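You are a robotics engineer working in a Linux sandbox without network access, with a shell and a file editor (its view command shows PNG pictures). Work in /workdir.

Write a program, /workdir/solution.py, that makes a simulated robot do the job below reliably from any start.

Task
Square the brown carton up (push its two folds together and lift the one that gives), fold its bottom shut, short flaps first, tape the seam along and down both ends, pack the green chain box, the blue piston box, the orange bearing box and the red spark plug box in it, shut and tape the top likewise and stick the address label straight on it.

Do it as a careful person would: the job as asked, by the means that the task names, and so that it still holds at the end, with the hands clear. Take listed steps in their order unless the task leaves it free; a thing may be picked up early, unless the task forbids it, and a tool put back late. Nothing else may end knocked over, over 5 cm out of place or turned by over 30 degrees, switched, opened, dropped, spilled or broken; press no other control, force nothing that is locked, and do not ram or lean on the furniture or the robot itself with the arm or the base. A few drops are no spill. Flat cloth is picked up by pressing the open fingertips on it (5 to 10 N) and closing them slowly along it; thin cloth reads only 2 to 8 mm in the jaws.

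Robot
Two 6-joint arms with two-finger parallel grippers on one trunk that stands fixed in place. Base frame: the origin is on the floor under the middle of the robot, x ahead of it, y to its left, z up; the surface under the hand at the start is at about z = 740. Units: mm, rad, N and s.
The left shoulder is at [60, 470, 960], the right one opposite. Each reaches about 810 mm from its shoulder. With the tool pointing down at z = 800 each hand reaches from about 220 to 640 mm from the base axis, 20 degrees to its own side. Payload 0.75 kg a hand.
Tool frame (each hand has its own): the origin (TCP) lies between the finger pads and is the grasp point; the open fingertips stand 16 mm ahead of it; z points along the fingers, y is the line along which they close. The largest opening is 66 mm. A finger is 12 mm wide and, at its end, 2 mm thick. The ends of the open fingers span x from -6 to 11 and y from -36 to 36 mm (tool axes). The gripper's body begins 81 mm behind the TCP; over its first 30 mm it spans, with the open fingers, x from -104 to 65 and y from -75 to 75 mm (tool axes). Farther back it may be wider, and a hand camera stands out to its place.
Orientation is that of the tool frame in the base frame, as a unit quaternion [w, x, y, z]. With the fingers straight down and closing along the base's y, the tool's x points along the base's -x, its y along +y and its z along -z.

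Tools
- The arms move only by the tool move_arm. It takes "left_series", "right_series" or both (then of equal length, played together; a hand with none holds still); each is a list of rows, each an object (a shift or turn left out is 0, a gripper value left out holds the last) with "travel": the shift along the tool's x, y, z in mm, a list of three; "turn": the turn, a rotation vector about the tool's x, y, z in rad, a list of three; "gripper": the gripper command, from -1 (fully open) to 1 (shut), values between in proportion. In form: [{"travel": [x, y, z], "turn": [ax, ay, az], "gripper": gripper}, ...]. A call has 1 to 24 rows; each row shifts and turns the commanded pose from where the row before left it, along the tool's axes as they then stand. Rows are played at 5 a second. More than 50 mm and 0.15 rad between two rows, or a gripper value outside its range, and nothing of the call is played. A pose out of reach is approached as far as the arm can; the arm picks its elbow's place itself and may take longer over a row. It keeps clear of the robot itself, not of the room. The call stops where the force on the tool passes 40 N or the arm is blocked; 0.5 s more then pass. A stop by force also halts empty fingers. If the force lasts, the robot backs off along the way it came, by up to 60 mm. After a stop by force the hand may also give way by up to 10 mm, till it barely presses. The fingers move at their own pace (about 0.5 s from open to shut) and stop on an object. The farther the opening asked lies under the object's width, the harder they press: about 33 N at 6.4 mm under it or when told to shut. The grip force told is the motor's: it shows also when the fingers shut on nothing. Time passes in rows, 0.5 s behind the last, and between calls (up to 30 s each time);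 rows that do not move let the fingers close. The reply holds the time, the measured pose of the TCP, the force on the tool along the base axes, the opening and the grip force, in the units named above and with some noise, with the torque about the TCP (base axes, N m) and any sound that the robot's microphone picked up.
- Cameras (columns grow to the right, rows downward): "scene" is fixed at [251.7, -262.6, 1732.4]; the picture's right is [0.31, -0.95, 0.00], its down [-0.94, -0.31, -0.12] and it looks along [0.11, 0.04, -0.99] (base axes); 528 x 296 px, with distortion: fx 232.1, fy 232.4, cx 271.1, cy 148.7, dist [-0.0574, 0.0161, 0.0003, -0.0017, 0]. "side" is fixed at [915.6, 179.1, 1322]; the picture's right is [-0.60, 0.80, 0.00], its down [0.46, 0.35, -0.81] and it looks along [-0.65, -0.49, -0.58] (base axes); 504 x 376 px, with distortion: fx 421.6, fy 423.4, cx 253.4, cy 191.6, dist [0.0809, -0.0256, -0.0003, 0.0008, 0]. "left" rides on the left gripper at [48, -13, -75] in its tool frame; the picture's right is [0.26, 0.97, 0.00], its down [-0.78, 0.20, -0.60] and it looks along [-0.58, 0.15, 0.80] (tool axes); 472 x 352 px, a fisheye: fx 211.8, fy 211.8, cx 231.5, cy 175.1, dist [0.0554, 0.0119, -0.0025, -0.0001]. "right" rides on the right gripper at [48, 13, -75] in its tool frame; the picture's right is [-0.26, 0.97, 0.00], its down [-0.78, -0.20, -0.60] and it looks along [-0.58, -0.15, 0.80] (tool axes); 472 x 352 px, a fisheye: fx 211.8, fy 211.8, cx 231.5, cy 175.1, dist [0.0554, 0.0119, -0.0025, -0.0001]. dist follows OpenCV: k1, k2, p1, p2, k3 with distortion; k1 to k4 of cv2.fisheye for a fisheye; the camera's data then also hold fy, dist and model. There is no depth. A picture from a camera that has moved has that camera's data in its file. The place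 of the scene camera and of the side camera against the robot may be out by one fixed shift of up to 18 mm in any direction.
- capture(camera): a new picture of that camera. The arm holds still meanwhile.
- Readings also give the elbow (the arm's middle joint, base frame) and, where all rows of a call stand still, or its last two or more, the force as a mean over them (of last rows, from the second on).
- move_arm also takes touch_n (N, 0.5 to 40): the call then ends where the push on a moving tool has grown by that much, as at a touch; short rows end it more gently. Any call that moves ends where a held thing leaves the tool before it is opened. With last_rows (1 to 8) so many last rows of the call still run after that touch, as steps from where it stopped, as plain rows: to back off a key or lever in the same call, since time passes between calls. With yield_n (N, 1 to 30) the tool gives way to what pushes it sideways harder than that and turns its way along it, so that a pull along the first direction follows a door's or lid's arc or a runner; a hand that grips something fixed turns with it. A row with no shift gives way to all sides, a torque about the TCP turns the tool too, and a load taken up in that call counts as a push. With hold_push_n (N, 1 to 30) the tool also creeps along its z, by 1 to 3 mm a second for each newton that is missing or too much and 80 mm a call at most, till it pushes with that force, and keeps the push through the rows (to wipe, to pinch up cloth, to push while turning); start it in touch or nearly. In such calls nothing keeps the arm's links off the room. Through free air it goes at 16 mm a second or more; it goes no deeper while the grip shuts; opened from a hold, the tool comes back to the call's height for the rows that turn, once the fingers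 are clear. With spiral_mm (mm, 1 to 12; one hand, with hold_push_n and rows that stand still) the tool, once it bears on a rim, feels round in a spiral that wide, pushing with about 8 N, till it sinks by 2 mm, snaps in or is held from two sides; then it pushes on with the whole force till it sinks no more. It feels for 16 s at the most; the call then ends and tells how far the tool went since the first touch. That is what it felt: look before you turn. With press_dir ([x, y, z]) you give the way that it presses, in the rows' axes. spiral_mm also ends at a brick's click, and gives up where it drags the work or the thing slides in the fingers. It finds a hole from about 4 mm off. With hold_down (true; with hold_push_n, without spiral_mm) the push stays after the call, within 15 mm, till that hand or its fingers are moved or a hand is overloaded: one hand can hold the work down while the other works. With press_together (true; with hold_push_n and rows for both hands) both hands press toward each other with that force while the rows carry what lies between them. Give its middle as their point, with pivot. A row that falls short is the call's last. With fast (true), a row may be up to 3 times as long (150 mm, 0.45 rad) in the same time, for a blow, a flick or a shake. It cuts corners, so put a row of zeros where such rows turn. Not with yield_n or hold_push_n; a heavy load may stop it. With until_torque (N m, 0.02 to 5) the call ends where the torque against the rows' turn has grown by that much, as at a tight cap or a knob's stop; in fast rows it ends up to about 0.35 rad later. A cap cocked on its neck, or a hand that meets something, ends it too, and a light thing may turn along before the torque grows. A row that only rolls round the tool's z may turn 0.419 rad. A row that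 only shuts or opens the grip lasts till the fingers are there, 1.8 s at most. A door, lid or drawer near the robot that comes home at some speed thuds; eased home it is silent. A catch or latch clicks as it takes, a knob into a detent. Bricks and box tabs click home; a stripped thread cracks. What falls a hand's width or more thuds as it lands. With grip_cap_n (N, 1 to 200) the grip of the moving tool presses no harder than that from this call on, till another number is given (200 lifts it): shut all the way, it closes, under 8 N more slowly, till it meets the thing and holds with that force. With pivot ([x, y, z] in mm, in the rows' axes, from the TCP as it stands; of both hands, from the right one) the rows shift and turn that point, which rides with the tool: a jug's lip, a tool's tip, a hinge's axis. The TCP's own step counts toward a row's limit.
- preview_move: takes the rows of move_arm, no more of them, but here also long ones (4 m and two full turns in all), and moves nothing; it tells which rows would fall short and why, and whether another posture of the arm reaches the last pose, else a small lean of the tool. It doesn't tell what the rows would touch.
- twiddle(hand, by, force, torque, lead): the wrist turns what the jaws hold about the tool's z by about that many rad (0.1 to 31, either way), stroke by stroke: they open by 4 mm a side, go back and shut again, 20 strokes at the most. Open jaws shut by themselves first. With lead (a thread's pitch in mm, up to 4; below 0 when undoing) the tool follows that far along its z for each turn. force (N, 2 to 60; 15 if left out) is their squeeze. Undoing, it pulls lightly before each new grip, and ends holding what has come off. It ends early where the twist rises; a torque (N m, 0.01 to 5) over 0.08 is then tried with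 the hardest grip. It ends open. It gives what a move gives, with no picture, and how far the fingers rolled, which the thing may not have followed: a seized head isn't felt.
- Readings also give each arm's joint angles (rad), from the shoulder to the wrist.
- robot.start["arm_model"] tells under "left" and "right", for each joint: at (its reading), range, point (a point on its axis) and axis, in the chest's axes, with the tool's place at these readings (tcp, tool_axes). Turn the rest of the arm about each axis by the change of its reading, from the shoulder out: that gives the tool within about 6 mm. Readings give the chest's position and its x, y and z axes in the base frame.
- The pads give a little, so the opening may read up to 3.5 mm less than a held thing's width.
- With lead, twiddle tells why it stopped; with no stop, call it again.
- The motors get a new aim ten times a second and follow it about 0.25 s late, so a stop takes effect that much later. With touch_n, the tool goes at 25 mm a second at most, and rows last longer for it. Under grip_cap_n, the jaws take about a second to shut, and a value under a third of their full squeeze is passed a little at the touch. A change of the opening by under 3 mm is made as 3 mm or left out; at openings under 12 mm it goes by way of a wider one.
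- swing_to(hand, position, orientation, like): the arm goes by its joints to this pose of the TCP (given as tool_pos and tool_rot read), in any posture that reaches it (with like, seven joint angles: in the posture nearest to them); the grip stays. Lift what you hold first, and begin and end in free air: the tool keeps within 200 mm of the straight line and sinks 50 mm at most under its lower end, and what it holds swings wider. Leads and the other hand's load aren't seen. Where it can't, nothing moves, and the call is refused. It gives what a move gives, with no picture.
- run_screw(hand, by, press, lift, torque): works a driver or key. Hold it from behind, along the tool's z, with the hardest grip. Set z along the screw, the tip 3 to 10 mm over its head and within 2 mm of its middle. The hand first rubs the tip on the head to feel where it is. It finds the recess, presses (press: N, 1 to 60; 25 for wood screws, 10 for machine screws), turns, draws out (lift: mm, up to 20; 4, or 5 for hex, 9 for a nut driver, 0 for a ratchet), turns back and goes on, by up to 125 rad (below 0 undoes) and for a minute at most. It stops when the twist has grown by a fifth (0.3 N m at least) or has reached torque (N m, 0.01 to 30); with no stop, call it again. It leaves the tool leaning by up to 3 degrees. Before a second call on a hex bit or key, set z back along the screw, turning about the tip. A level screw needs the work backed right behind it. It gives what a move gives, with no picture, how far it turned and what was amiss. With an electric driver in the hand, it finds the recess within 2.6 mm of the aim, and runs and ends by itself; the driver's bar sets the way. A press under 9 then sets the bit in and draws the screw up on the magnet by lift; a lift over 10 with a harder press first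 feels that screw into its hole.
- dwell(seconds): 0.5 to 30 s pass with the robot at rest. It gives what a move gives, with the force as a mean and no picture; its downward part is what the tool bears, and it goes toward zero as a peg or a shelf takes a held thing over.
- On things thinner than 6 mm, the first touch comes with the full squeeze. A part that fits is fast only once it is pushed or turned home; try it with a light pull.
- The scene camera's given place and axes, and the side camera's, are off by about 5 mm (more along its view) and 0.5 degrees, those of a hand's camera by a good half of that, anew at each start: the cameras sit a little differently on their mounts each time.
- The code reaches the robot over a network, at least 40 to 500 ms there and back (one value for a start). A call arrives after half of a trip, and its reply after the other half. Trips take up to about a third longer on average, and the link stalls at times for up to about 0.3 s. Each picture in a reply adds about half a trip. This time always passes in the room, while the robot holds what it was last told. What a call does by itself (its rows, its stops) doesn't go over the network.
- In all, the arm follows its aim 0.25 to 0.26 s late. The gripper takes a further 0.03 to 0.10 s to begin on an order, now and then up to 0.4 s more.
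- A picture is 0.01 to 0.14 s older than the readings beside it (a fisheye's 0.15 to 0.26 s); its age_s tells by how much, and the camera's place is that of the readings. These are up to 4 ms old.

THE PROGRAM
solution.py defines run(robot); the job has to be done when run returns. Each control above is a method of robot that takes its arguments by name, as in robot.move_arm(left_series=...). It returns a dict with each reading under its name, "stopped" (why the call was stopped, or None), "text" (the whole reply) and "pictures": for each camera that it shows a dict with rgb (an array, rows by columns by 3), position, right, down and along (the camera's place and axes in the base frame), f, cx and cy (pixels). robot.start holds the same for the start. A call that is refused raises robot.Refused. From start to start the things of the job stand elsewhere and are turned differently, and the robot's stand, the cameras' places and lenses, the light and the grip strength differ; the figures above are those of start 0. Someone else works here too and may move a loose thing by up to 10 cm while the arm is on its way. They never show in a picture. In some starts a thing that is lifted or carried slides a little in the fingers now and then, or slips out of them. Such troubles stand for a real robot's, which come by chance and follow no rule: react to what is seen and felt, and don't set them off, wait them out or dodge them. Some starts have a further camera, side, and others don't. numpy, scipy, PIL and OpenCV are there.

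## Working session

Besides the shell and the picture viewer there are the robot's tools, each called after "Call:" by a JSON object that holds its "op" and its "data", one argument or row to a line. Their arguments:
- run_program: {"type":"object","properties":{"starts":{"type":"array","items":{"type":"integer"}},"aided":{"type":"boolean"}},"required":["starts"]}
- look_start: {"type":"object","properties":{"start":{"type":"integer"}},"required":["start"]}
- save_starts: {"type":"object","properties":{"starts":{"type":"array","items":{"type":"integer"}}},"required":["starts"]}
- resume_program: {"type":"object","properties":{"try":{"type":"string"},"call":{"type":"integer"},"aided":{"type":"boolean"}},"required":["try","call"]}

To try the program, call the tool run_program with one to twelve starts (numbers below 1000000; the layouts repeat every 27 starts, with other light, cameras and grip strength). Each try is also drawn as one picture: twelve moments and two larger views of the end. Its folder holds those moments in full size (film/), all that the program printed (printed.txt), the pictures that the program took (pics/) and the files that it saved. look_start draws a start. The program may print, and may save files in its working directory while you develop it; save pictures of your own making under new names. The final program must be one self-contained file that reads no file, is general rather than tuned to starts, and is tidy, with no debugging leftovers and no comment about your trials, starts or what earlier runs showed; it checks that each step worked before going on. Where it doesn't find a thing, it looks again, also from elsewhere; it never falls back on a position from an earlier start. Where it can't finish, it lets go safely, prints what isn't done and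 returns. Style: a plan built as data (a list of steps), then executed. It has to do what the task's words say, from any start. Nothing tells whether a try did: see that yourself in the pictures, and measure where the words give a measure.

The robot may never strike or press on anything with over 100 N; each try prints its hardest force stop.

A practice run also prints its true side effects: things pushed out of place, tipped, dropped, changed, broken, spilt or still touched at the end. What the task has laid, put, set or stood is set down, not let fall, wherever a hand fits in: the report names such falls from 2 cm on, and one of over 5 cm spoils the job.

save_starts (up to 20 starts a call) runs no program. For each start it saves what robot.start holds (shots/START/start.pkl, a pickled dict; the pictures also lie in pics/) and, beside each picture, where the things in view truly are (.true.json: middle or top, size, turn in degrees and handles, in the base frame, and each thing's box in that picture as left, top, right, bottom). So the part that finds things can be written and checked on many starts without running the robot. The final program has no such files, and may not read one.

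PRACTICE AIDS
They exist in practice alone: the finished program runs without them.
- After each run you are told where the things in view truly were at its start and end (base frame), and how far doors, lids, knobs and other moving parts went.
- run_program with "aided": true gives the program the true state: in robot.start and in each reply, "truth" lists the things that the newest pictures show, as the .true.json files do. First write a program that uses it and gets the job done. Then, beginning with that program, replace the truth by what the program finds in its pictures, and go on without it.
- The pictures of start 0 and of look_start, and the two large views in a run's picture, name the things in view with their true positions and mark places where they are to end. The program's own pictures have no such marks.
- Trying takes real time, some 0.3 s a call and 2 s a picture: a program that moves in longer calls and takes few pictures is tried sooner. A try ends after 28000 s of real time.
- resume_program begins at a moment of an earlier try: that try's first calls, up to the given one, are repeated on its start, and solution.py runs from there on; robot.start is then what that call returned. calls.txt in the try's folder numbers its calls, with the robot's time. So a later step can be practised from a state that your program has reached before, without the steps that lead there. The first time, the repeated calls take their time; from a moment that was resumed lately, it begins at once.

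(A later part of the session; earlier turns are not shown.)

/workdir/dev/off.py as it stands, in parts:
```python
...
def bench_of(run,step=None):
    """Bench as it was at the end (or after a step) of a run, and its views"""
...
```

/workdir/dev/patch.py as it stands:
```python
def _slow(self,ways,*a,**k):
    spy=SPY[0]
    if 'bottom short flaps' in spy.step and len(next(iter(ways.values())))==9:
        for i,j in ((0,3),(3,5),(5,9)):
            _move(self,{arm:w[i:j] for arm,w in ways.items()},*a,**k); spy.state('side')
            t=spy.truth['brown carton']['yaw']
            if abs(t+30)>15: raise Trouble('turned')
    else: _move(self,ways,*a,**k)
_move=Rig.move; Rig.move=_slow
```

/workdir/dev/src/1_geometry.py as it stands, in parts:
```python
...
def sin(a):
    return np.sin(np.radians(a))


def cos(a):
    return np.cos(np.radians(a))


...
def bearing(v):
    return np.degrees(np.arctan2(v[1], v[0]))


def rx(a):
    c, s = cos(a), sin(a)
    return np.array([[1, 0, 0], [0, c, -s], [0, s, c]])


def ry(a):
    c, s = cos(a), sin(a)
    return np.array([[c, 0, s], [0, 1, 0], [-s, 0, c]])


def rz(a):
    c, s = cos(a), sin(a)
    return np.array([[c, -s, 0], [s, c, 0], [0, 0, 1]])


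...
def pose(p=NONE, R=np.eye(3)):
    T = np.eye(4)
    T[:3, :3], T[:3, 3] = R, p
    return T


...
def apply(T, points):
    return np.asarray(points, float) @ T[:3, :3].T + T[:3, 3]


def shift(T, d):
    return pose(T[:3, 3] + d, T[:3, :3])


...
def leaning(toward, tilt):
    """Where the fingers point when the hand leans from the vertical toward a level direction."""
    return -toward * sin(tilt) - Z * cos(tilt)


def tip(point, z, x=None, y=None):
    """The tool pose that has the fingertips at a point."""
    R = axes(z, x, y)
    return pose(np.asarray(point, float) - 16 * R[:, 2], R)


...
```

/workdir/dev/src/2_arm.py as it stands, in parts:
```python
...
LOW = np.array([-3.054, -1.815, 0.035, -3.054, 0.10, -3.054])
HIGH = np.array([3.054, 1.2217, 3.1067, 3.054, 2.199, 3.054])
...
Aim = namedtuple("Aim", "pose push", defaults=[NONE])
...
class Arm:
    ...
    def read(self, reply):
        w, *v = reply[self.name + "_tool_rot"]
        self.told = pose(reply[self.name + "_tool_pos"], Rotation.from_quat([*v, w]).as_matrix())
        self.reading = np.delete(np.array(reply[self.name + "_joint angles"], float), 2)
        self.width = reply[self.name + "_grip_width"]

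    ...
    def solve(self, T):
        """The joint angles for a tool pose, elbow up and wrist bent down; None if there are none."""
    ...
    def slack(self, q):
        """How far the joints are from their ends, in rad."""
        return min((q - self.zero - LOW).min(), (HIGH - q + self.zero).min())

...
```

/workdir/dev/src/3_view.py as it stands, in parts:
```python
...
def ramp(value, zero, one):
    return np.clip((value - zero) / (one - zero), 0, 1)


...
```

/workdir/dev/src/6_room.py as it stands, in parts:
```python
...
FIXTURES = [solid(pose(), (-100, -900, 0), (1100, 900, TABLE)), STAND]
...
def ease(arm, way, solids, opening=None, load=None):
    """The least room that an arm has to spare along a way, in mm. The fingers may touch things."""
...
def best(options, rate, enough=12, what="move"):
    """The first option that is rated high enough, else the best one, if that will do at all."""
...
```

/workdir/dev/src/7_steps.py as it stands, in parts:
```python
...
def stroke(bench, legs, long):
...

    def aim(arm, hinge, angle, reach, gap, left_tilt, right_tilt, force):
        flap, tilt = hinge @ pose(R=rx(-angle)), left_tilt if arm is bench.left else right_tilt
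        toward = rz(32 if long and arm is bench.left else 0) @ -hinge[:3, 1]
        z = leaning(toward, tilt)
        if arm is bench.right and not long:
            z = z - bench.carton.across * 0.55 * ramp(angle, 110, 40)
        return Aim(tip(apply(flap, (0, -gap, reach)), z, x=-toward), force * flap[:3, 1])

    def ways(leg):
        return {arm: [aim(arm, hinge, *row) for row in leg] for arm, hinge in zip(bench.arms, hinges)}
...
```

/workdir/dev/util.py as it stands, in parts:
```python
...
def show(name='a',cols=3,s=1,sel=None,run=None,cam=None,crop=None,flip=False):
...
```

Call:
{"op": "resume_program", "data": {
  "try": "052_start19",
  "call": 87,
  "aided": true
}}

```text
start 19: the program ran to its end; ended at 223 s after 10 calls; force stops 0; side effects: carton left bottom is still touched; carton right bottom is still touched; picture: runs/054_start19/film.png
truly, at the start (base frame, mm): brown carton middle [405.0, -80.0, 742.0], turned -90.0 degrees; green chain box middle [299.0, 87.0, 751.0], turned -84.0 degrees; brown carton inside top [360.0, -80.0, 813.0], turned -90.0 degrees; blue piston box middle [319.0, 219.0, 761.0], turned 156.0 degrees; orange bearing box middle [482.0, 279.0, 750.0], turned -90.0 degrees; red spark plug box middle [361.0, 304.0, 752.0], turned 171.0 degrees; address label middle [550.0, 220.0, 815.0], turned -90.0 degrees; brown carton left bottom flap middle [323.0, -50.0, 748.0], turned to 0.0 degrees (shut 90.0, open 0.0); brown carton front bottom flap middle [319.0, -80.0, 742.0], turned to 0.0 degrees (shut 90.0, open 0.0); brown carton left wall middle [405.0, -50.0, 748.0], turned to 2.0 degrees (shut 90.0, open 0.0); brown carton back bottom flap middle [319.0, -220.0, 751.0], turned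 to 0.0 degrees (shut 90.0, open 0.0); brown carton left top flap middle [487.0, -50.0, 748.0], turned to 0.0 degrees (shut 90.0, open 0.0); brown carton back wall middle [405.0, -220.0, 751.0], turned to 178.0 degrees (shut 90.0, open 0.0); brown carton front top flap middle [491.0, -80.0, 742.0], turned to 0.0 degrees (shut 90.0, open 0.0); brown carton back top flap middle [491.0, -220.0, 751.0], turned to 0.0 degrees (shut 90.0, open 0.0); label feeder middle [576.0, 220.0, 777.0], turned -90.0 degrees
truly, at the end (base frame, mm): brown carton middle [351.0, -172.0, 861.0], turned -31.0 degrees; green chain box middle [299.0, 87.0, 751.0], turned -84.0 degrees; brown carton inside top [388.0, -110.0, 906.0], turned -31.0 degrees; blue piston box middle [319.0, 219.0, 761.0], turned 156.0 degrees; orange bearing box middle [482.0, 279.0, 750.0], turned -90.0 degrees; red spark plug box middle [361.0, 304.0, 752.0], turned 171.0 degrees; address label middle [550.0, 220.0, 815.0], turned -90.0 degrees; brown carton right bottom flap middle [470.0, -159.0, 875.0], turned to 159.8 degrees (shut 90.0, open 0.0); brown carton left bottom flap middle [319.0, -70.0, 877.0], turned to 151.6 degrees (shut 90.0, open 0.0); brown carton right wall middle [480.0, -166.0, 861.0], turned to 85.3 degrees (shut 90.0, open 0.0); brown carton left wall middle [305.0, -60.0, 861.0], turned to 85.3 degrees (shut 90.0, open 0.0); brown carton left top flap middle [305.0, -60.0, 779.0], turned to -1.3 degrees (shut 90.0, open 0.0); brown carton right top flap middle [480.0, -166.0, 779.0], turned to -1.0 degrees (shut 90.0, open 0.0); brown carton back wall middle [434.0, -55.0, 861.0], turned to 94.7 degrees (shut 90.0, open 0.0); brown carton front bottom flap middle [339.0, -191.0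, 940.0], turned to -38.3 degrees (shut 90.0, open 0.0); brown carton back bottom flap middle [446.0, -35.0, 939.0], turned to -40.1 degrees (shut 90.0, open 0.0)
truly, parts that move: brown carton left bottom flap turns from 90 (shut) to 0 (open) degrees: 0 at the start, -1.4 to 151.6 on the way, 151.6 at the end; brown carton front bottom flap turns from 90 (shut) to 0 (open) degrees: 0 at the start, -38.4 to 0 on the way, -38.3 at the end; brown carton left wall turns from 90 (shut) to 0 (open) degrees: 2 at the start, 2 to 85.3 on the way, 85.3 at the end; brown carton back bottom flap turns from 90 (shut) to 0 (open) degrees: 0 at the start, -40.1 to 0 on the way, -40.1 at the end; brown carton left top flap turns from 90 (shut) to 0 (open) degrees: 0 at the start, -1.3 to 0 on the way, -1.3 at the end; brown carton back wall turns from 90 (shut) to 0 (open) degrees: 178 at the start, 94.7 to 178 on the way, 94.7 at the end; brown carton front top flap turns from 90 (shut) to 0 (open) degrees: 0 at the start, 0 to 2 on the way, 2 at the end; brown carton back top flap turns from 90 (shut) to 0 (open) degrees: 0 at the start, 0 to 0 on the way, 0 at the end
```

```bash
cd /workdir; cat runs/054_start19/log.txt
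```

```text
resumed /workdir/runs/052_start19/keys.pkl spread the bottom long flaps 0.0000
== fold the bottom short flaps (0 min)
#88 207s L [ 308  -57 1026] e[ 1  0 -3] w0.0 R [ 506 -185 1007] e[ 0  1 -1] w0.0
#89 212s L [ 284  -48 1005] e[ 1 -1 -3] w0.0 R [ 507 -186 1008] e[1 1 0] w0.0
#90 215s L [316 -75 960] e[-5  0 -2] p[ 3 -2 -2] w0.0 R [ 474 -164  957] e[ 6 -4 -5] p[-3  2 -2] w0.0
   T#91 pic0 BB:-40 BW:96 FB:-38 LB:20 LT:-1 LW:83 RB:22 RT:-1 RW:83 | carton [352, -175, 861] y-30.0 t90 | inside [388, -113, 906] y-30.0 tNone
#92 218s L [344 -94 924] e[-1 -1 -1] p[ 1 -1 -6] w0.0 R [ 447 -144  921] e[ 4 -2 -3] p[-1  1 -6] w0.0
   T#93 pic1 BB:-40 BW:96 FB:-38 LB:74 LT:-1 LW:83 RB:78 RT:-1 RW:83 | carton [353, -173, 861] y-29.0 t90 | inside [388, -111, 906] y-29.0 tNone
#94 221s L [330 -79 864] e[ 7 -2 -1] p[-5  3 -2] w0.0 R [ 463 -157  867] e[-3  1  2] p[ 5 -3 -2] w0.0
   T#95 pic2 BB:-40 BW:94 FB:-38 LB:151 LT:-1 LW:85 RB:159 RT:-1 RW:85 | carton [351, -172, 861] y-31.0 t90 | inside [388, -110, 906] y-31.0 tNone
!! TROUBLE Trouble('the left arm cannot follow its way') ['fold_short_flaps:stroke(bench, TUCKING, long=False)', 'stroke:bench.move(ways(legs[2]), step=16, settle=0)', '_slow:else: _move(self,ways,*a,**k)']
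   T#96 pic3 BB:-40 BW:94 FB:-38 LB:151 LT:-1 LW:85 RB:159 RT:-1 RW:85 | carton [351, -172, 861] y-31.0 t90 | inside [388, -110, 906] y-31.0 tNone
```

```bash
cd /workdir; cat dev/util.py; cat dev/off.py; cat dev/l; cat dev/dry2.py
```

```text
import pickle, json, numpy as np, cv2
from PIL import Image
def load(n): return pickle.load(open(f'/workdir/shots/{n}/start.pkl','rb'))
def truth(n):
    import glob
    d={}
    for f in glob.glob(f'/workdir/shots/{n}/pics/*.true.json'):
        for t in json.load(open(f))['things']: d.setdefault(t['name'],t)
    return d
def save(name,img,s=1):
    if s!=1: img=cv2.resize(img,None,fx=s,fy=s,interpolation=cv2.INTER_CUBIC)
    Image.fromarray(img).save('/workdir/v/'+name+'.png')
def grid(imgs,cols):
    h=max(i.shape[0] for i in imgs); w=max(i.shape[1] for i in imgs)
    rows=(len(imgs)+cols-1)//cols
    G=np.zeros((rows*h,cols*w,3),np.uint8)
    for k,i in enumerate(imgs):
        G[k//cols*h:k//cols*h+i.shape[0],k%cols*w:k%cols*w+i.shape[1]]=i
    return G
import glob,sys
def last(): return sorted(glob.glob('/workdir/runs/*'))[-1]
def dump(run=None): return pickle.load(open((run or last())+'/dump.pkl','rb'))
def show(name='a',cols=3,s=1,sel=None,run=None,cam=None,crop=None,flip=False):
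    P=dump(run)['pics']; idx=[i for i in (range(len(P)) if sel is None else sel) if cam is None or P[i]['cam'] in cam]
    ims=[]
    for i in idx:
        im=P[i]['pic']['rgb'].copy()
        if flip and P[i]['cam'] in ('left','right'): im=im[::-1,::-1].copy()
        if crop: im=im[crop[1]:crop[3],crop[0]:crop[2]].copy()
        if s!=1: im=cv2.resize(im,None,fx=s,fy=s,interpolation=cv2.INTER_CUBIC if s>1 else cv2.INTER_AREA)
        cv2.putText(im,'%d %s'%(i,P[i]['name']),(3,14),0,0.5,(255,255,0),1); ims.append(im)
    save(name,grid(ims,cols))
"""offline helpers: rebuild views from a dump"""
import glob,sys,time,util
exec(''.join(open(f).read() for f in sorted(glob.glob('/workdir/dev/src/*.py'))))
np.set_printoptions(suppress=True,precision=1,linewidth=200)
def replay(run,sel=None):
    d=util.dump(run); A={h:Arm(h,d['start']) for h in ('left','right')}; V=[]; tr=util.truth(int(run.split('start')[1])%27)
    for p in d['pics']:
        if p['cam'] in A and (sel is None or len(V)<sel):
            tr.update(p['truth'])
            for h in A: A[h].reading=p['q'][h]
            V.append(View(p['pic'],A[p['cam']],A['left' if p['cam']=='right' else 'right']))
            V[-1].rgb=p['pic']['rgb']
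    return list(A.values()),V,tr
def composite(V,z,step=1.5,x=(150,850),y=(-700,450)):
    g=level_grid(x,y,z,step); S=0;W=1e-6
    for v in V:
        px=v.project(g); w=v.shows(px)*(300/norm(g-v.pose[:3,3]))**6; S=S+sample(v.rgb.astype(np.float32),px)*w[...,None]; W=W+w
    return (S/W[...,None]).astype(np.uint8)[::-1,::-1].copy()
import re
def bench_of(run,step=None):
    """Bench as it was at the end (or after a step) of a run, and its views"""
    import pickle
    H=open('/workdir/dev/harness.py').read(); exec(H[H.index('def _enc'):H.index('def key_of')],globals())
    run=run if run.startswith('/') else '/workdir/runs/'+run
    d=util.dump(run)
    class R: start=d['start']; Refused=Exception
    b=Bench(R); st=d['state']
    if step: st=[s for s in pickle.load(open(run+'/snaps.pkl','rb'))['snaps'] if step in s['done']][0]['state']
    restore(b,st); b.d=d
    def view(n):
        p=[p for p in d['pics'] if p['n']==n][0]; keep=[(a.reading,a.opening) for a in b.arms]
        for a in b.arms: a.reading=p['q'][a.name]; a.opening=p['w'][a.name]
        a=getattr(b,p['cam']); v=View(p['pic'],a,b.rig.other(a)); v.rgb=p['pic']['rgb']; v.truth=p['truth']
        for a,k in zip(b.arms,keep): a.reading,a.opening=k
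        return v
    b.view=view
    return b
def draw(v,solids,col=(0,255,0),img=None,lines=None):
    img=v.rgb.copy() if img is None else img
    P=(lines or edges(solids,4))[0]; P=P[~hidden(P,v.eye,solids)]
    for x,y in v.project(P):
        if 0<=x<img.shape[1] and 0<=y<img.shape[0]: img[int(y+.5)%img.shape[0],int(x+.5)%img.shape[1]]=col
    return img
#!/bin/bash
d=${2:-$(ls -d /workdir/runs/* | tail -1)}; echo $d; tail -n ${1:-60} $d/log.txt | cut -c1-220; date +%T
"""kinematic dry run of the whole plan on the 27 layouts"""
import glob,sys,time,util,traceback,pickle
for f in sorted(glob.glob('/workdir/dev/src/*.py')): exec(compile(open(f).read(),f,'exec'))
np.set_printoptions(suppress=True,precision=1,linewidth=200)
LAY=pickle.load(open('/workdir/dev/lay.pkl','rb'))
class R: pass
S={}
def send(self,tracks,grips):
    b=S['b']; S['rows']+=len(next(iter(tracks.values())))-1+4
    n=len(next(iter(tracks.values())))
    for i in range(1,n):
        B={a:a.balls(tracks[a][i][0] if a in tracks else a.aim) for a in self.arms}
        c=clearance(*B.values())
        if c<S['arms'][0]: S['arms']=(c,S['step'])
        for a in tracks:
            nl=len(a.load.balls); body=B[a][TIPS:len(B[a])-nl]
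            g=gaps(body,FIXTURES+b.things(b.flat)).min()
            if g<S['room'][0]: S['room']=(g,S['step'],a.name)
            r=REACH-norm(back(a.forward(tracks[a][i][0]),HAND)[:3,3]-a.shoulder); r=min(r,150*a.slack(tracks[a][i][0]),150*a.slack(tracks[a][i][3]))
            S['res'][S['step']+a.name[0]]=min(r,S['res'].get(S['step']+a.name[0],99))
    for a,t in tracks.items():
        a.aim,a.sense,a.push,a.order,a.command=t[-1]; a.reading=a.aim.copy()
        if a in grips:
            a.width=grips[a]
            if grips[a]==0:
                a.width=22 if 'gun' in S['step'] else 2.5
                for x in b.boxes.values():
                    if x in b.loose and norm(x.place-a.at[:3,3])<45: a.width=width_of(x)
    self.sounds.append('rip')
Rig.send=send; Rig.look=lambda s,a:None; Arm.learn=lambda s:None
Thing.find=lambda s,*a,**k:True
likeliest=lambda v,c,r,t:(c[len(c)//2],1)
settle_flat=lambda v,T:T
def survey(b):
    b.sweep(); L=S['L']
    for t in b.loose+[b.leaflet]: t.pose=L[t.name]
    b.edge=L['edge']; x=max(385,b.edge+100); b.station=on_table(x,-110+0.3*(x-385),150)
    g=level_grid((max(b.edge+40,230),620),(-340,360),TABLE,20); b.spots=g[g[...,1]<max(190,b.label.place[1]+70)]
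    if len(sys.argv)>2: b.station=eval(sys.argv[2])
_relay=relay
def relay(b,box,*a):
    p=box.place; _relay(b,box,*a); S['notes'].append('%s:%s>%s'%(S['step'][:4],box.name[0],box.place[:2].round().astype(int)))
def one(n):
    r=R(); r.start=util.load(n); b=Bench(r); S.update(b=b,L=LAY[n],rows=0,arms=(99,''),room=(99,'',''),res={},notes=[]); t=time.time()
    for st in PLAN:
        S['step']=st.what; f=b.flat.pose
        try: (survey if st is PLAN[0] else st.action)(b,*st.arguments)
        except Trouble as e:
            S['notes'].append('FAIL %s: %s @%s'%(st.what,e,[x.line[:60] for x in traceback.extract_tb(e.__traceback__)][1:-1])); break
        if st.action is position_carton: S['notes'].append('flat %s %.0f>%s %.0f'%(f[:2,3].round(),bearing(f[:3,0]),b.flat.place[:2].round(),b.flat.turn))
    print(n,'e%d'%b.edge,'%ds/%.0fs'%(S['rows']/5,time.time()-t),'arms %.0f %s'%S['arms'],'| room %.0f %s %s'%S['room'],'|',{k:int(v) for k,v in S['res'].items() if v<8},*S['notes'],flush=True)
if __name__=='__main__':
    from multiprocessing import Pool
    Pool(2).map(one,eval(sys.argv[1]),1)
```

```bash
cd /workdir; rm dev/patch.py; python - <<'E'
import re
p='dev/src/7_steps.py'; s=open(p).read()
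old=s[s.index("    def aim(arm, hinge, angle, reach, gap, left_tilt"):s.index("    def ways(leg):")]
new='''    def aim(arm, hinge, angle, reach, gap, left_tilt, right_tilt, force):
        flap, tilt = hinge @ pose(R=rx(-angle)), left_tilt if arm is bench.left else right_tilt
        toward = rz(32 if long and arm is bench.left else 0) @ -hinge[:3, 1]
        sideways = bench.carton.across * (0.55 * ramp(angle, 110, 40) if arm is bench.right and not long else 0)
        poses = (tip(apply(flap, (0, -gap, reach)), leaning(toward, tilt + more) - sideways, x=-toward)
                 for more in (0, 3, 6, 10, 15, 20))
        return Aim(best(poses, lambda T: ease(arm, T, FIXTURES), 8, "fold the flaps"), force * flap[:3, 1])

'''
s=s.replace(old,new); open(p,'w').write(s)
E
dev/build "STOP='tape the bottom'"; cd dev; python -c "
import util; util.show('a',3,0.9,cam=['side'])"
```

```text
1913 solution.py
```

Call:
{"op": "resume_program", "data": {
  "try": "052_start19",
  "call": 87,
  "aided": true
}}

```text
start 19: the program ran to its end; ended at 384 s after 57 calls; force stops 0; side effects: tape gun is still touched; picture: runs/055_start19/film.png
truly, at the start (base frame, mm): brown carton middle [405.0, -80.0, 742.0], turned -90.0 degrees; green chain box middle [299.0, 87.0, 751.0], turned -84.0 degrees; brown carton inside top [360.0, -80.0, 813.0], turned -90.0 degrees; blue piston box middle [319.0, 219.0, 761.0], turned 156.0 degrees; orange bearing box middle [482.0, 279.0, 750.0], turned -90.0 degrees; red spark plug box middle [361.0, 304.0, 752.0], turned 171.0 degrees; address label middle [550.0, 220.0, 815.0], turned -90.0 degrees; brown carton left bottom flap middle [323.0, -50.0, 748.0], turned to 0.0 degrees (shut 90.0, open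 0.0); brown carton front bottom flap middle [319.0, -80.0, 742.0], turned to 0.0 degrees (shut 90.0, open 0.0); brown carton left wall middle [405.0, -50.0, 748.0], turned to 2.0 degrees (shut 90.0, open 0.0); brown carton back bottom flap middle [319.0, -220.0, 751.0], turned to 0.0 degrees (shut 90.0, open 0.0); brown carton left top flap middle [487.0, -50.0, 748.0], turned to 0.0 degrees (shut 90.0, open 0.0); brown carton back wall middle [405.0, -220.0, 751.0], turned to 178.0 degrees (shut 90.0, open 0.0); brown carton front top flap middle [491.0, -80.0, 742.0], turned to 0.0 degrees (shut 90.0, open 0.0); brown carton back top flap middle [491.0, -220.0, 751.0], turned to 0.0 degrees (shut 90.0, open 0.0); label feeder middle [576.0, 220.0, 777.0], turned -90.0 degrees
truly, at the end (base frame, mm): brown carton middle [357.0, -174.0, 861.0], turned -32.0 degrees; green chain box middle [299.0, 87.0, 751.0], turned -84.0 degrees; brown carton inside top [396.0, -113.0, 906.0], turned -32.0 degrees; blue piston box middle [319.0, 219.0, 761.0], turned 156.0 degrees; orange bearing box middle [482.0, 279.0, 750.0], turned -90.0 degrees; red spark plug box middle [361.0, 304.0, 752.0], turned 171.0 degrees; address label middle [550.0, 220.0, 815.0], turned -90.0 degrees; red tape gun middle [239.0, 11.0, 1122.0], turned -52.0 degrees; brown carton left bottom flap middle [342.0, -80.0, 908.0], turned to 90.0 degrees (shut 90.0, open 0.0); white linen tray middle [385.0, 510.0, 760.0], turned -90.0 degrees; brown carton left wall middle [312.0, -60.0, 861.0], turned to 87.9 degrees (shut 90.0, open 0.0); brown carton back bottom flap middle [420.0, -86.0, 912.0], turned to 90.3 degrees (shut 90.0, open 0.0); brown carton front bottom flap middle [377.0, -144.0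, 912.0], turned to 90.1 degrees (shut 90.0, open 0.0); label feeder middle [576.0, 220.0, 777.0], turned -90.0 degrees; brown carton back wall middle [439.0, -55.0, 861.0], turned to 92.1 degrees (shut 90.0, open 0.0); brown carton right bottom flap middle [455.0, -149.0, 908.0], turned to 90.0 degrees (shut 90.0, open 0.0)
truly, parts that move: brown carton left bottom flap turns from 90 (shut) to 0 (open) degrees: 0 at the start, -1.4 to 150.9 on the way, 90 at the end; brown carton front bottom flap turns from 90 (shut) to 0 (open) degrees: 0 at the start, -38.4 to 90.3 on the way, 90.1 at the end; brown carton left wall turns from 90 (shut) to 0 (open) degrees: 2 at the start, 2 to 88 on the way, 87.9 at the end; brown carton back bottom flap turns from 90 (shut) to 0 (open) degrees: 0 at the start, -40.1 to 90.4 on the way, 90.3 at the end; brown carton left top flap turns from 90 (shut) to 0 (open) degrees: 0 at the start, -1.3 to 0 on the way, -1.3 at the end; brown carton back wall turns from 90 (shut) to 0 (open) degrees: 178 at the start, 92 to 178 on the way, 92.1 at the end; brown carton front top flap turns from 90 (shut) to 0 (open) degrees: 0 at the start, 0 to 3.3 on the way, 0.9 at the end; brown carton back top flap turns from 90 (shut) to 0 (open) degrees: 0 at the start, 0 to 2.3 on the way, 2 at the end
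```

```bash
cd /workdir; dev/l
```

```text
/workdir/runs/055_start19
#88 207s L [ 310  -57 1027] e[ 2  0 -2] w0.0 R [ 505 -185 1008] e[-1  1  0] w0.0
#89 212s L [ 285  -48 1006] e[ 2  0 -2] w0.0 R [ 506 -186 1007] e[ 0  0 -1] w0.0
#90 217s L [331 -82 871] e[ 2 -1  3] p[-4  3 -3] w0.0 R [ 464 -158  868] e[ 3 -4  0] p[ 4 -3 -3] w0.0
#91 219s L [329 -79 870] e[ 5 -2  6] p[-5  3 -2] w0.0 R [ 465 -156  867] e[0 1 2] p[ 5 -3 -2] w0.0
#92 223s L [ 341  -89 1004] e[ 3 -2 -7] w0.0 R [ 453 -145 1009] e[ 2  2 -2] w0.0
#93 227s L [ 373  -52 1065] e[ 1 -3 -5] w66.0 R [ 321 -174 1059] e[2 0 2] w66.0
   locate [ 395. -115.  740.] y149 shear 88 short 90 long -40 k0.64 0.7s err [ 2. -1.  0.] 0.0
   T#95 pic1 BB:-39 BW:92 FB:-38 FT:0 LB:83 LT:-1 LW:87 RB:89 RW:87 | carton [354, -174, 861] y-31.0 t90 | inside [391, -112, 906] y-31.0 tNone
   T#96 pic2 BB:-39 BW:92 FB:-38 FT:0 LB:83 LT:-1 LW:87 RB:89 RW:87 | carton [354, -174, 861] y-31.0 t90 | inside [391, -112, 906] y-31.0 tNone
   -> resume at 97
== fold the bottom long flaps (1 min)
#98 237s L [ 418  -27 1021] e[ 0 -1 -2] w0.0 R [ 316 -241  992] e[1 0 1] w0.0
#99 243s L [454  -3 997] e[-1 -2  0] w0.0 R [ 315 -247  987] e[ 1 -2  0] w0.0
#100 246s L [476  14 984] e[ 0 -1 -2] w0.0 R [ 315 -247  986] e[ 1 -2  0] w0.0
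#101 252s L [ 409 -101  915] e[2 0 0] p[ 0  0 -9] w0.0 R [ 386 -131  916] e[ 3 -2  1] p[ 0  0 -9] w0.0
#102 255s L [ 449  -34 1011] e[ 2 -1 -2] w0.0 R [ 344 -195 1013] e[1 1 1] w0.0
#103 258s L [ 348  -62 1068] e[ 1 -1 -2] w66.0 R [ 335 -157 1069] e[-1 -2 -1] w66.0
   locate [ 400. -107.  740.] y144 shear 90 short 90 long 45 k0.52 0.7s err [ 2. -4.  0.] -0.5
   T#105 pic4 BB:46 BW:92 FB:46 FT:1 LB:88 LT:-1 LW:88 RB:88 RW:88 | carton [355, -161, 861] y-36.0 t90 | inside [398, -103, 906] y-36.0 tNone
   T#106 pic5 BB:46 BW:92 FB:46 FT:1 LB:88 LT:-1 LW:88 RB:88 RW:88 | carton [355, -161, 861] y-36.0 t90 | inside [398, -103, 906] y-36.0 tNone
   -> resume at 107
== take the tape gun for the bottom (2 min)
#108 266s R [ 392 -476  881] e[ 1  4 -2] w66.0
   find tape gun True 1.33 [ 434. -459.] 10 err [-4.8 -3.1] -0.1
#110 270s R [ 386 -482  752] e[ 0  3 -1] w66.0
#111 272s R [ 386 -482  752] e[ 0  4 -1] w21.9
#112 278s R [ 386 -485 1025] e[ 0  0 -8] w21.9
   T#113 pic7 BB:46 BW:92 FB:46 LB:88 LT:-1 LW:88 RB:88 RW:88 | carton [355, -161, 861] y-36.0 t90 | inside [398, -103, 906] y-36.0 tNone | gun [429, -458, 998] y11.0 t51
   -> resume at 114
== tape the bottom seam (2 min)
#115 286s L [ 356  -64 1022] e[2 0 0] w66.0
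#116 291s L [344 -65 996] e[ 1  0 -2] w66.0
#117 293s L [345 -68 930] e[ 1 -2 -3] p[  0   0 -10] w65.7
#118 295s L [344 -70 916] e[ 1 -4  0] p[  0   0 -18] w48.3
#119 300s R [ 431 -388 1081] e[ 0 -3 -6] w21.9
#120 306s R [ 434 -273 1151] e[ 1 -4 -4] w21.9
#121 310s R [ 530 -182 1111] e[ 1 -4 -3] w21.9
#122 315s R [ 554 -188 1027] e[-7 13 -9] p[-6  5  0] w22.8
#123 318s R [ 551 -187 1096] e[-8 13 -2] p[-6  5  0] w23.1
#124 319s R [ 547 -184 1115] e[-11  15   0] p[-4  3  0] w21.9
#125 321s R [ 538 -181 1110] e[-1  4 -4] p[-2  2 -6] w21.9 heard: rip
#126 326s R [ 407  -86 1119] e[-5  5 -1] p[-2  2 -6] w21.9 heard: rip, rip, rip, rip
#127 328s L [334 -57 941] e[ 3  0 -2] w49.8
#128 330s L [388  51 944] e[1 0 1] w0.0
#129 336s L [444  20 931] e[ 0 -1  3] w0.0
#130 342s L [472 -24 936] e[ 0 -1  3] w0.0
#131 347s L [484 -47 968] e[ 1 -2  4] w0.0
#132 350s L [455 -89 916] e[ 2 -4  2] p[  0   0 -15] w0.0
#133 356s R [ 278    6 1094] e[ 1 -3  5] p[ 0  0 -5] w21.9 heard: rip
#134 360s R [ 210   59 1014] e[ 3 -2 -1] p[ 0  0 -5] w21.9 heard: rip
#135 363s R [ 175   84 1003] e[ 2 -2 -1] w21.9
#136 364s R [179  82 987] e[  3  -1 -11] p[ 3 -2  0] w22.2
#137 366s R [192  79 989] e[15 -3 -9] p[ 7 -5  0] w23.1 heard: rip
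#138 368s R [194  79 968] e[17 -3  1] p[ 7 -5  0] w23.1 heard: rip
#139 372s R [ 263   19 1051] e[ 0  0 -6] w23.1
#140 375s R [ 229   42 1171] e[-3  0  1] w23.1 heard: snap
#141 378s L [478 -59 963] e[ 3 -2 -5] w0.0
#142 382s L [ 320  331 1026] e[0 1 2] w66.0
   T#143 pic8 BB:90 BW:92 FB:90 LB:90 LW:87 RB:90 | carton [357, -174, 861] y-32.0 t90 | inside [396, -113, 906] y-32.0 tNone | gun [239, 11, 1122] y-52.0 t86
   -> resume at 144
04:11:20
```

View /workdir/runs/055_start19/film.png

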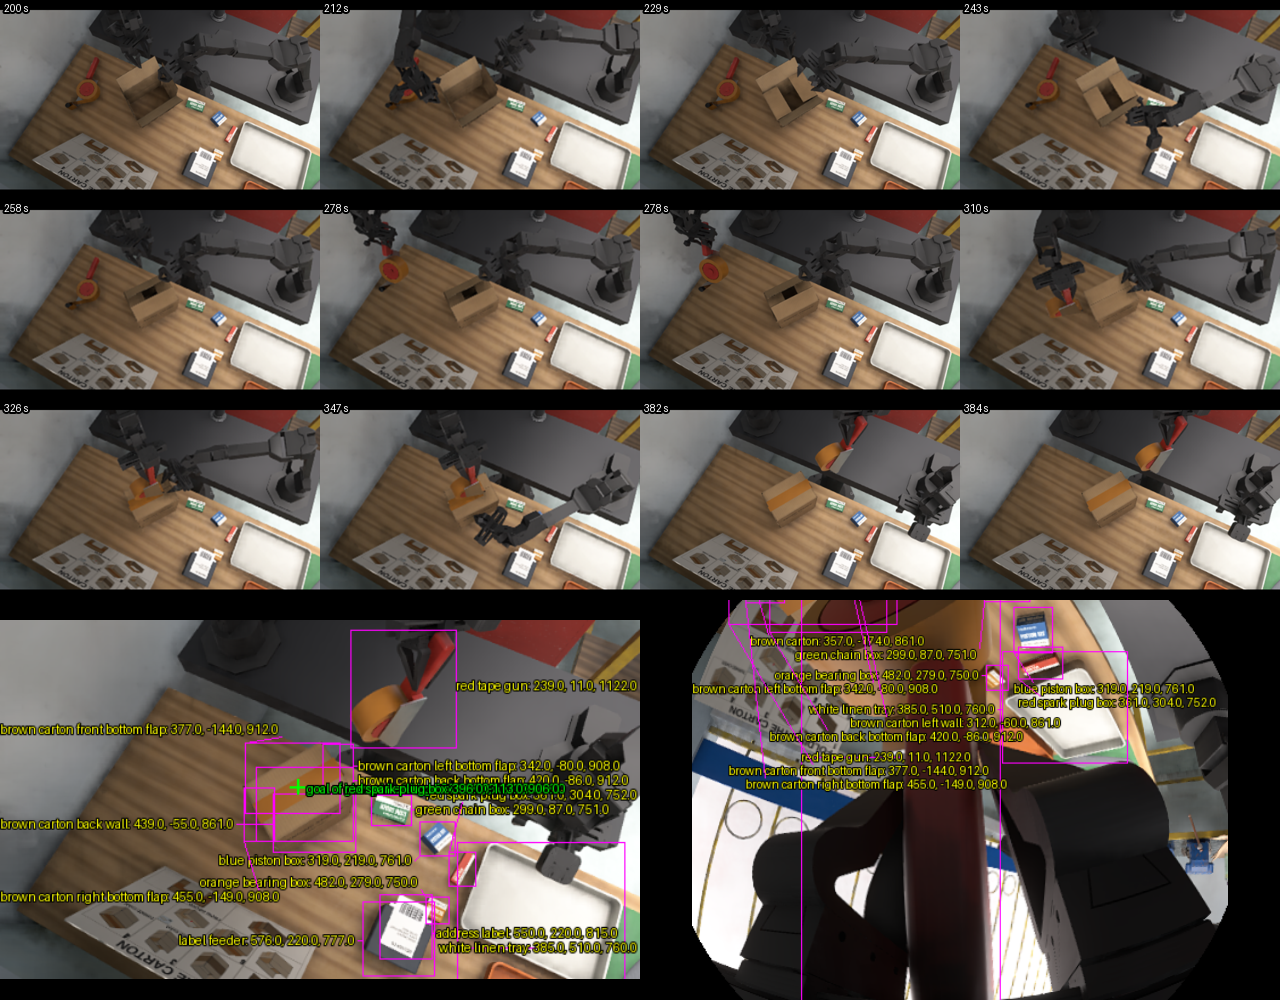

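```bash
cd /workdir; dev/build
```

```text
1912 solution.py
```

Call:
{"op": "resume_program", "data": {
  "try": "055_start19",
  "call": 144,
  "aided": true
}}

```text
start 19: the program ran to its end; ended at 418 s after 13 calls; force stops 0; side effects: none; picture: runs/056_start19/film.png
truly, at the start (base frame, mm): brown carton middle [405.0, -80.0, 742.0], turned -90.0 degrees; green chain box middle [299.0, 87.0, 751.0], turned -84.0 degrees; brown carton inside top [360.0, -80.0, 813.0], turned -90.0 degrees; blue piston box middle [319.0, 219.0, 761.0], turned 156.0 degrees; orange bearing box middle [482.0, 279.0, 750.0], turned -90.0 degrees; red spark plug box middle [361.0, 304.0, 752.0], turned 171.0 degrees; address label middle [550.0, 220.0, 815.0], turned -90.0 degrees; brown carton left bottom flap middle [323.0, -50.0, 748.0], turned to 0.0 degrees (shut 90.0, open 0.0); brown carton front bottom flap middle [319.0, -80.0, 742.0], turned to 0.0 degrees (shut 90.0, open 0.0); brown carton left wall middle [405.0, -50.0, 748.0], turned to 2.0 degrees (shut 90.0, open 0.0); brown carton back bottom flap middle [319.0, -220.0, 751.0], turned to 0.0 degrees (shut 90.0, open 0.0); brown carton left top flap middle [487.0, -50.0, 748.0], turned to 0.0 degrees (shut 90.0, open 0.0); brown carton back wall middle [405.0, -220.0, 751.0], turned to 178.0 degrees (shut 90.0, open 0.0); brown carton front top flap middle [491.0, -80.0, 742.0], turned to 0.0 degrees (shut 90.0, open 0.0); brown carton back top flap middle [491.0, -220.0, 751.0], turned to 0.0 degrees (shut 90.0, open 0.0); label feeder middle [576.0, 220.0, 777.0], turned -90.0 degrees
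truly, at the end (base frame, mm): brown carton middle [357.0, -174.0, 861.0], turned -32.0 degrees; green chain box middle [299.0, 87.0, 751.0], turned -84.0 degrees; brown carton inside top [396.0, -113.0, 906.0], turned -32.0 degrees; blue piston box middle [319.0, 219.0, 761.0], turned 156.0 degrees; orange bearing box middle [482.0, 279.0, 750.0], turned -90.0 degrees; red spark plug box middle [361.0, 304.0, 752.0], turned 171.0 degrees; address label middle [550.0, 220.0, 815.0], turned -90.0 degrees; brown carton back wall middle [439.0, -55.0, 861.0], turned to 92.1 degrees (shut 90.0, open 0.0); brown carton back bottom flap middle [420.0, -86.0, 912.0], turned to 90.3 degrees (shut 90.0, open 0.0); brown carton back top flap middle [438.0, -56.0, 775.0], turned to 2.0 degrees (shut 90.0, open 0.0); red tape gun middle [443.0, -454.0, 769.0], turned 10.0 degrees; brown carton right bottom flap middle [455.0, -149.0, 908.0], turned to 90.0 degrees (shut 90.0, open 0.0); brown carton left bottom flap middle [342.0, -80.0, 908.0], turned to 90.0 degrees (shut 90.0, open 0.0); brown carton left wall middle [312.0, -60.0, 861.0], turned to 87.9 degrees (shut 90.0, open 0.0); brown carton right wall middle [484.0, -169.0, 861.0], turned to 87.9 degrees (shut 90.0, open 0.0); brown carton front bottom flap middle [377.0, -144.0, 912.0], turned to 90.1 degrees (shut 90.0, open 0.0)
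truly, parts that move: brown carton left bottom flap turns from 90 (shut) to 0 (open) degrees: 0 at the start, -1.4 to 150.9 on the way, 90 at the end; brown carton front bottom flap turns from 90 (shut) to 0 (open) degrees: 0 at the start, -38.4 to 90.3 on the way, 90.1 at the end; brown carton left wall turns from 90 (shut) to 0 (open) degrees: 2 at the start, 2 to 88 on the way, 87.9 at the end; brown carton back bottom flap turns from 90 (shut) to 0 (open) degrees: 0 at the start, -40.1 to 90.4 on the way, 90.3 at the end; brown carton left top flap turns from 90 (shut) to 0 (open) degrees: 0 at the start, -1.3 to 0 on the way, -1.3 at the end; brown carton back wall turns from 90 (shut) to 0 (open) degrees: 178 at the start, 92 to 178 on the way, 92.1 at the end; brown carton front top flap turns from 90 (shut) to 0 (open) degrees: 0 at the start, 0 to 3.3 on the way, 1.1 at the end; brown carton back top flap turns from 90 (shut) to 0 (open) degrees: 0 at the start, 0 to 2.3 on the way, 2 at the end
```

```bash
cd /workdir; dev/l 200
```

```text
/workdir/runs/056_start19
resumed /workdir/runs/055_start19/keys.pkl tape the bottom seam 0.0000
== put the tape gun back after the bottom (0 min)
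#145 390s R [ 460 -258 1156] e[ 1 -1 -4] w22.2
#146 395s R [ 429 -482  976] e[-2 -2 -1] w22.2
#147 397s R [ 429 -481  971] e[-1 -1 -2] w22.2
#148 400s R [ 431 -479  861] e[ 1  1 -3] w21.9
#149 403s R [ 386 -482  755] e[ 0  3 -1] w21.9
#150 405s R [ 386 -483  755] e[ 0  3 -1] w65.7
#151 408s R [ 385 -483  884] e[-1  3 -2] w65.7
   find tape gun True 1.18 [ 438. -458.] 10 err [-5.  -3.6] -0.3
   T#153 pic1 BB:90 FB:90 FT:1 RB:90 RT:-1 RW:87 | carton [357, -174, 861] y-32.0 t90 | inside [396, -113, 906] y-32.0 tNone | gun [443, -454, 769] y10.0 t0
   -> resume at 154
== turn the carton upright (1 min)
#155 416s L [471 -12 863] e[ 1 -1  2] w0.0
!! TROUBLE Trouble('a pose is out of reach') ['turn_over:bench.travel({right: first[1]}, 60)']
   T#156 pic2 BB:90 BT:2 BW:92 FB:90 LB:90 LW:87 RB:90 RW:87 | carton [357, -174, 861] y-32.0 t90 | inside [396, -113, 906] y-32.0 tNone
04:19:05
```

```bash
cd /workdir/dev; cat > t6.py <<'E'
from off import *
b=bench_of('056_start19'); right=b.right; left=b.left
print(b.carton.pose[:3,3],bearing(b.carton.along),np.degrees(right.zero))
def q_of(arm,T):
    s=arm.slack; arm.slack=lambda q:1
    q=arm.solve(T); arm.slack=s; return q
def roller(frame,roll,gap=0,s0=30):
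    Q, slope = ry(-roll), s0 * cos(roll)
    return frame @ tip((0, 74 + gap, 0), Q @ (-Y * cos(slope) - Z * sin(slope)), y=Q @ X)
np.set_printoptions(precision=2)
for P in (b.carton.pose,b.station):
  for gap,dz in ((45,15),(30,15),(20,0),(0,0)):
    for s0 in (30,35):
        q=q_of(right,roller(shift(P,(106+dz)*Z),0,gap,s0)); print(gap,s0,q-right.zero,right.slack(q))
print(LOW,HIGH)
E
python t6.py; cat exp_flip.py | head -80
```

```text
[ 399.5 -107.4  740. ] 143.505 [ 0.8 -0.7  0.8 -2.4 -0.9  4.4]
45 30 [ 0.62  0.13  2.67  2.79  0.74 -3.07] -0.013317977525648672
45 35 [ 0.64  0.07  2.63  2.73  0.56 -2.99] 0.0675108033152152
30 30 [ 0.64  0.15  2.62  2.81  0.71 -3.06] -0.00972042849309629
30 35 [ 0.66  0.1   2.58  2.74  0.54 -2.98] 0.06939712429280132
20 30 [ 0.66  0.24  2.58  2.84  0.76 -3.1 ] -0.04336750317325011
20 35 [ 0.67  0.18  2.55  2.8   0.59 -3.03] 0.019687009587635362
0 30 [ 0.68  0.27  2.51  2.86  0.72 -3.09] -0.034346387201000805
0 35 [ 0.69  0.22  2.48  2.81  0.55 -3.02] 0.0290470737276034
45 30 [ 0.49  0.13  2.66  2.48  0.78 -2.96] 0.09278237500051079
45 35 [ 0.52  0.07  2.63  2.39  0.62 -2.84] 0.2165430381786475
30 30 [ 0.53  0.15  2.62  2.51  0.75 -2.96] 0.09847448480869803
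30 35 [ 0.55  0.1   2.58  2.42  0.6  -2.83] 0.21994721963010555
20 30 [ 0.55  0.24  2.59  2.57  0.79 -3.01] 0.04277000077543747
20 35 [ 0.57  0.18  2.56  2.5   0.63 -2.91] 0.14352319491803422
0 30 [ 0.59  0.26  2.52  2.6   0.76 -3.  ] 0.05688889271663777
0 35 [ 0.61  0.21  2.49  2.52  0.6  -2.9 ] 0.15746708681429933
[-3.05 -1.81  0.04 -3.05  0.1  -3.05] [3.05 1.22 3.11 3.05 2.2  3.05]
import sys; sys.path.insert(0,'/workdir/dev')
from bot import *
def go(b):
    b.state(); A0=shift(rim(b),-Z*62); A=pose([400,-110,846],rz(D(170))); S=pose([400,-100,925],rz(D(175))); E=pose([391,-125,808],rz(D(160))); F=10
    az=rz(D(90))[:,0]
    L=lambda C,d=0:tip((C@[0,-74-d,0,1])[:3],-az*np.sin(D(55))-Z*np.cos(D(55)),x=az)
    def R(C,th,al,d=0):
        Q=ry(D(-th)); al=D(al); return C@tip([0,74+d,0],Q@(-Y*np.cos(al)-Z*np.sin(al)),y=Q@X)
    def do(part,F):
        w=part[-1][0][:3,1]
        b.move(left=[L(k[0]) for k in part],right=[R(*k) for k in part],push={'left':w*F,'right':-w*F},ramp=4,step=10,hold=1); b.state()
    do([(between(A0,A,k),0,62) for k in (.25,.5,.75,1)],6)
    do([(A,0,45),(A,0,30)],3); do([(A,0,30)],F)
    ks=[(shift(A,Z*30),0,30),(shift(A,Z*60),0,30),(S,0,30)]+[(S,th,30*np.cos(D(th))) for th in range(15,181,15)]+[(between(S,shift(E,Z*50),k),180,-30-5*k) for k in (.5,1)]+[(E,180,-35)]
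    for part in [ks[i:i+1] for i in (0,1,2)]+[ks[i:i+2] for i in range(3,17,2)]+[ks[17:]]:
        do(part,F)
        if abs(b.truth['brown carton']['centre'][2]-part[-1][0][2,3])>40: return
    b.state('side')
    b.move(push={'left':Z*0,'right':Z*0},hold=3); b.state(); b.log(b.fresh)
run=runner(go,start=19,resume=('041_start19',202))
```

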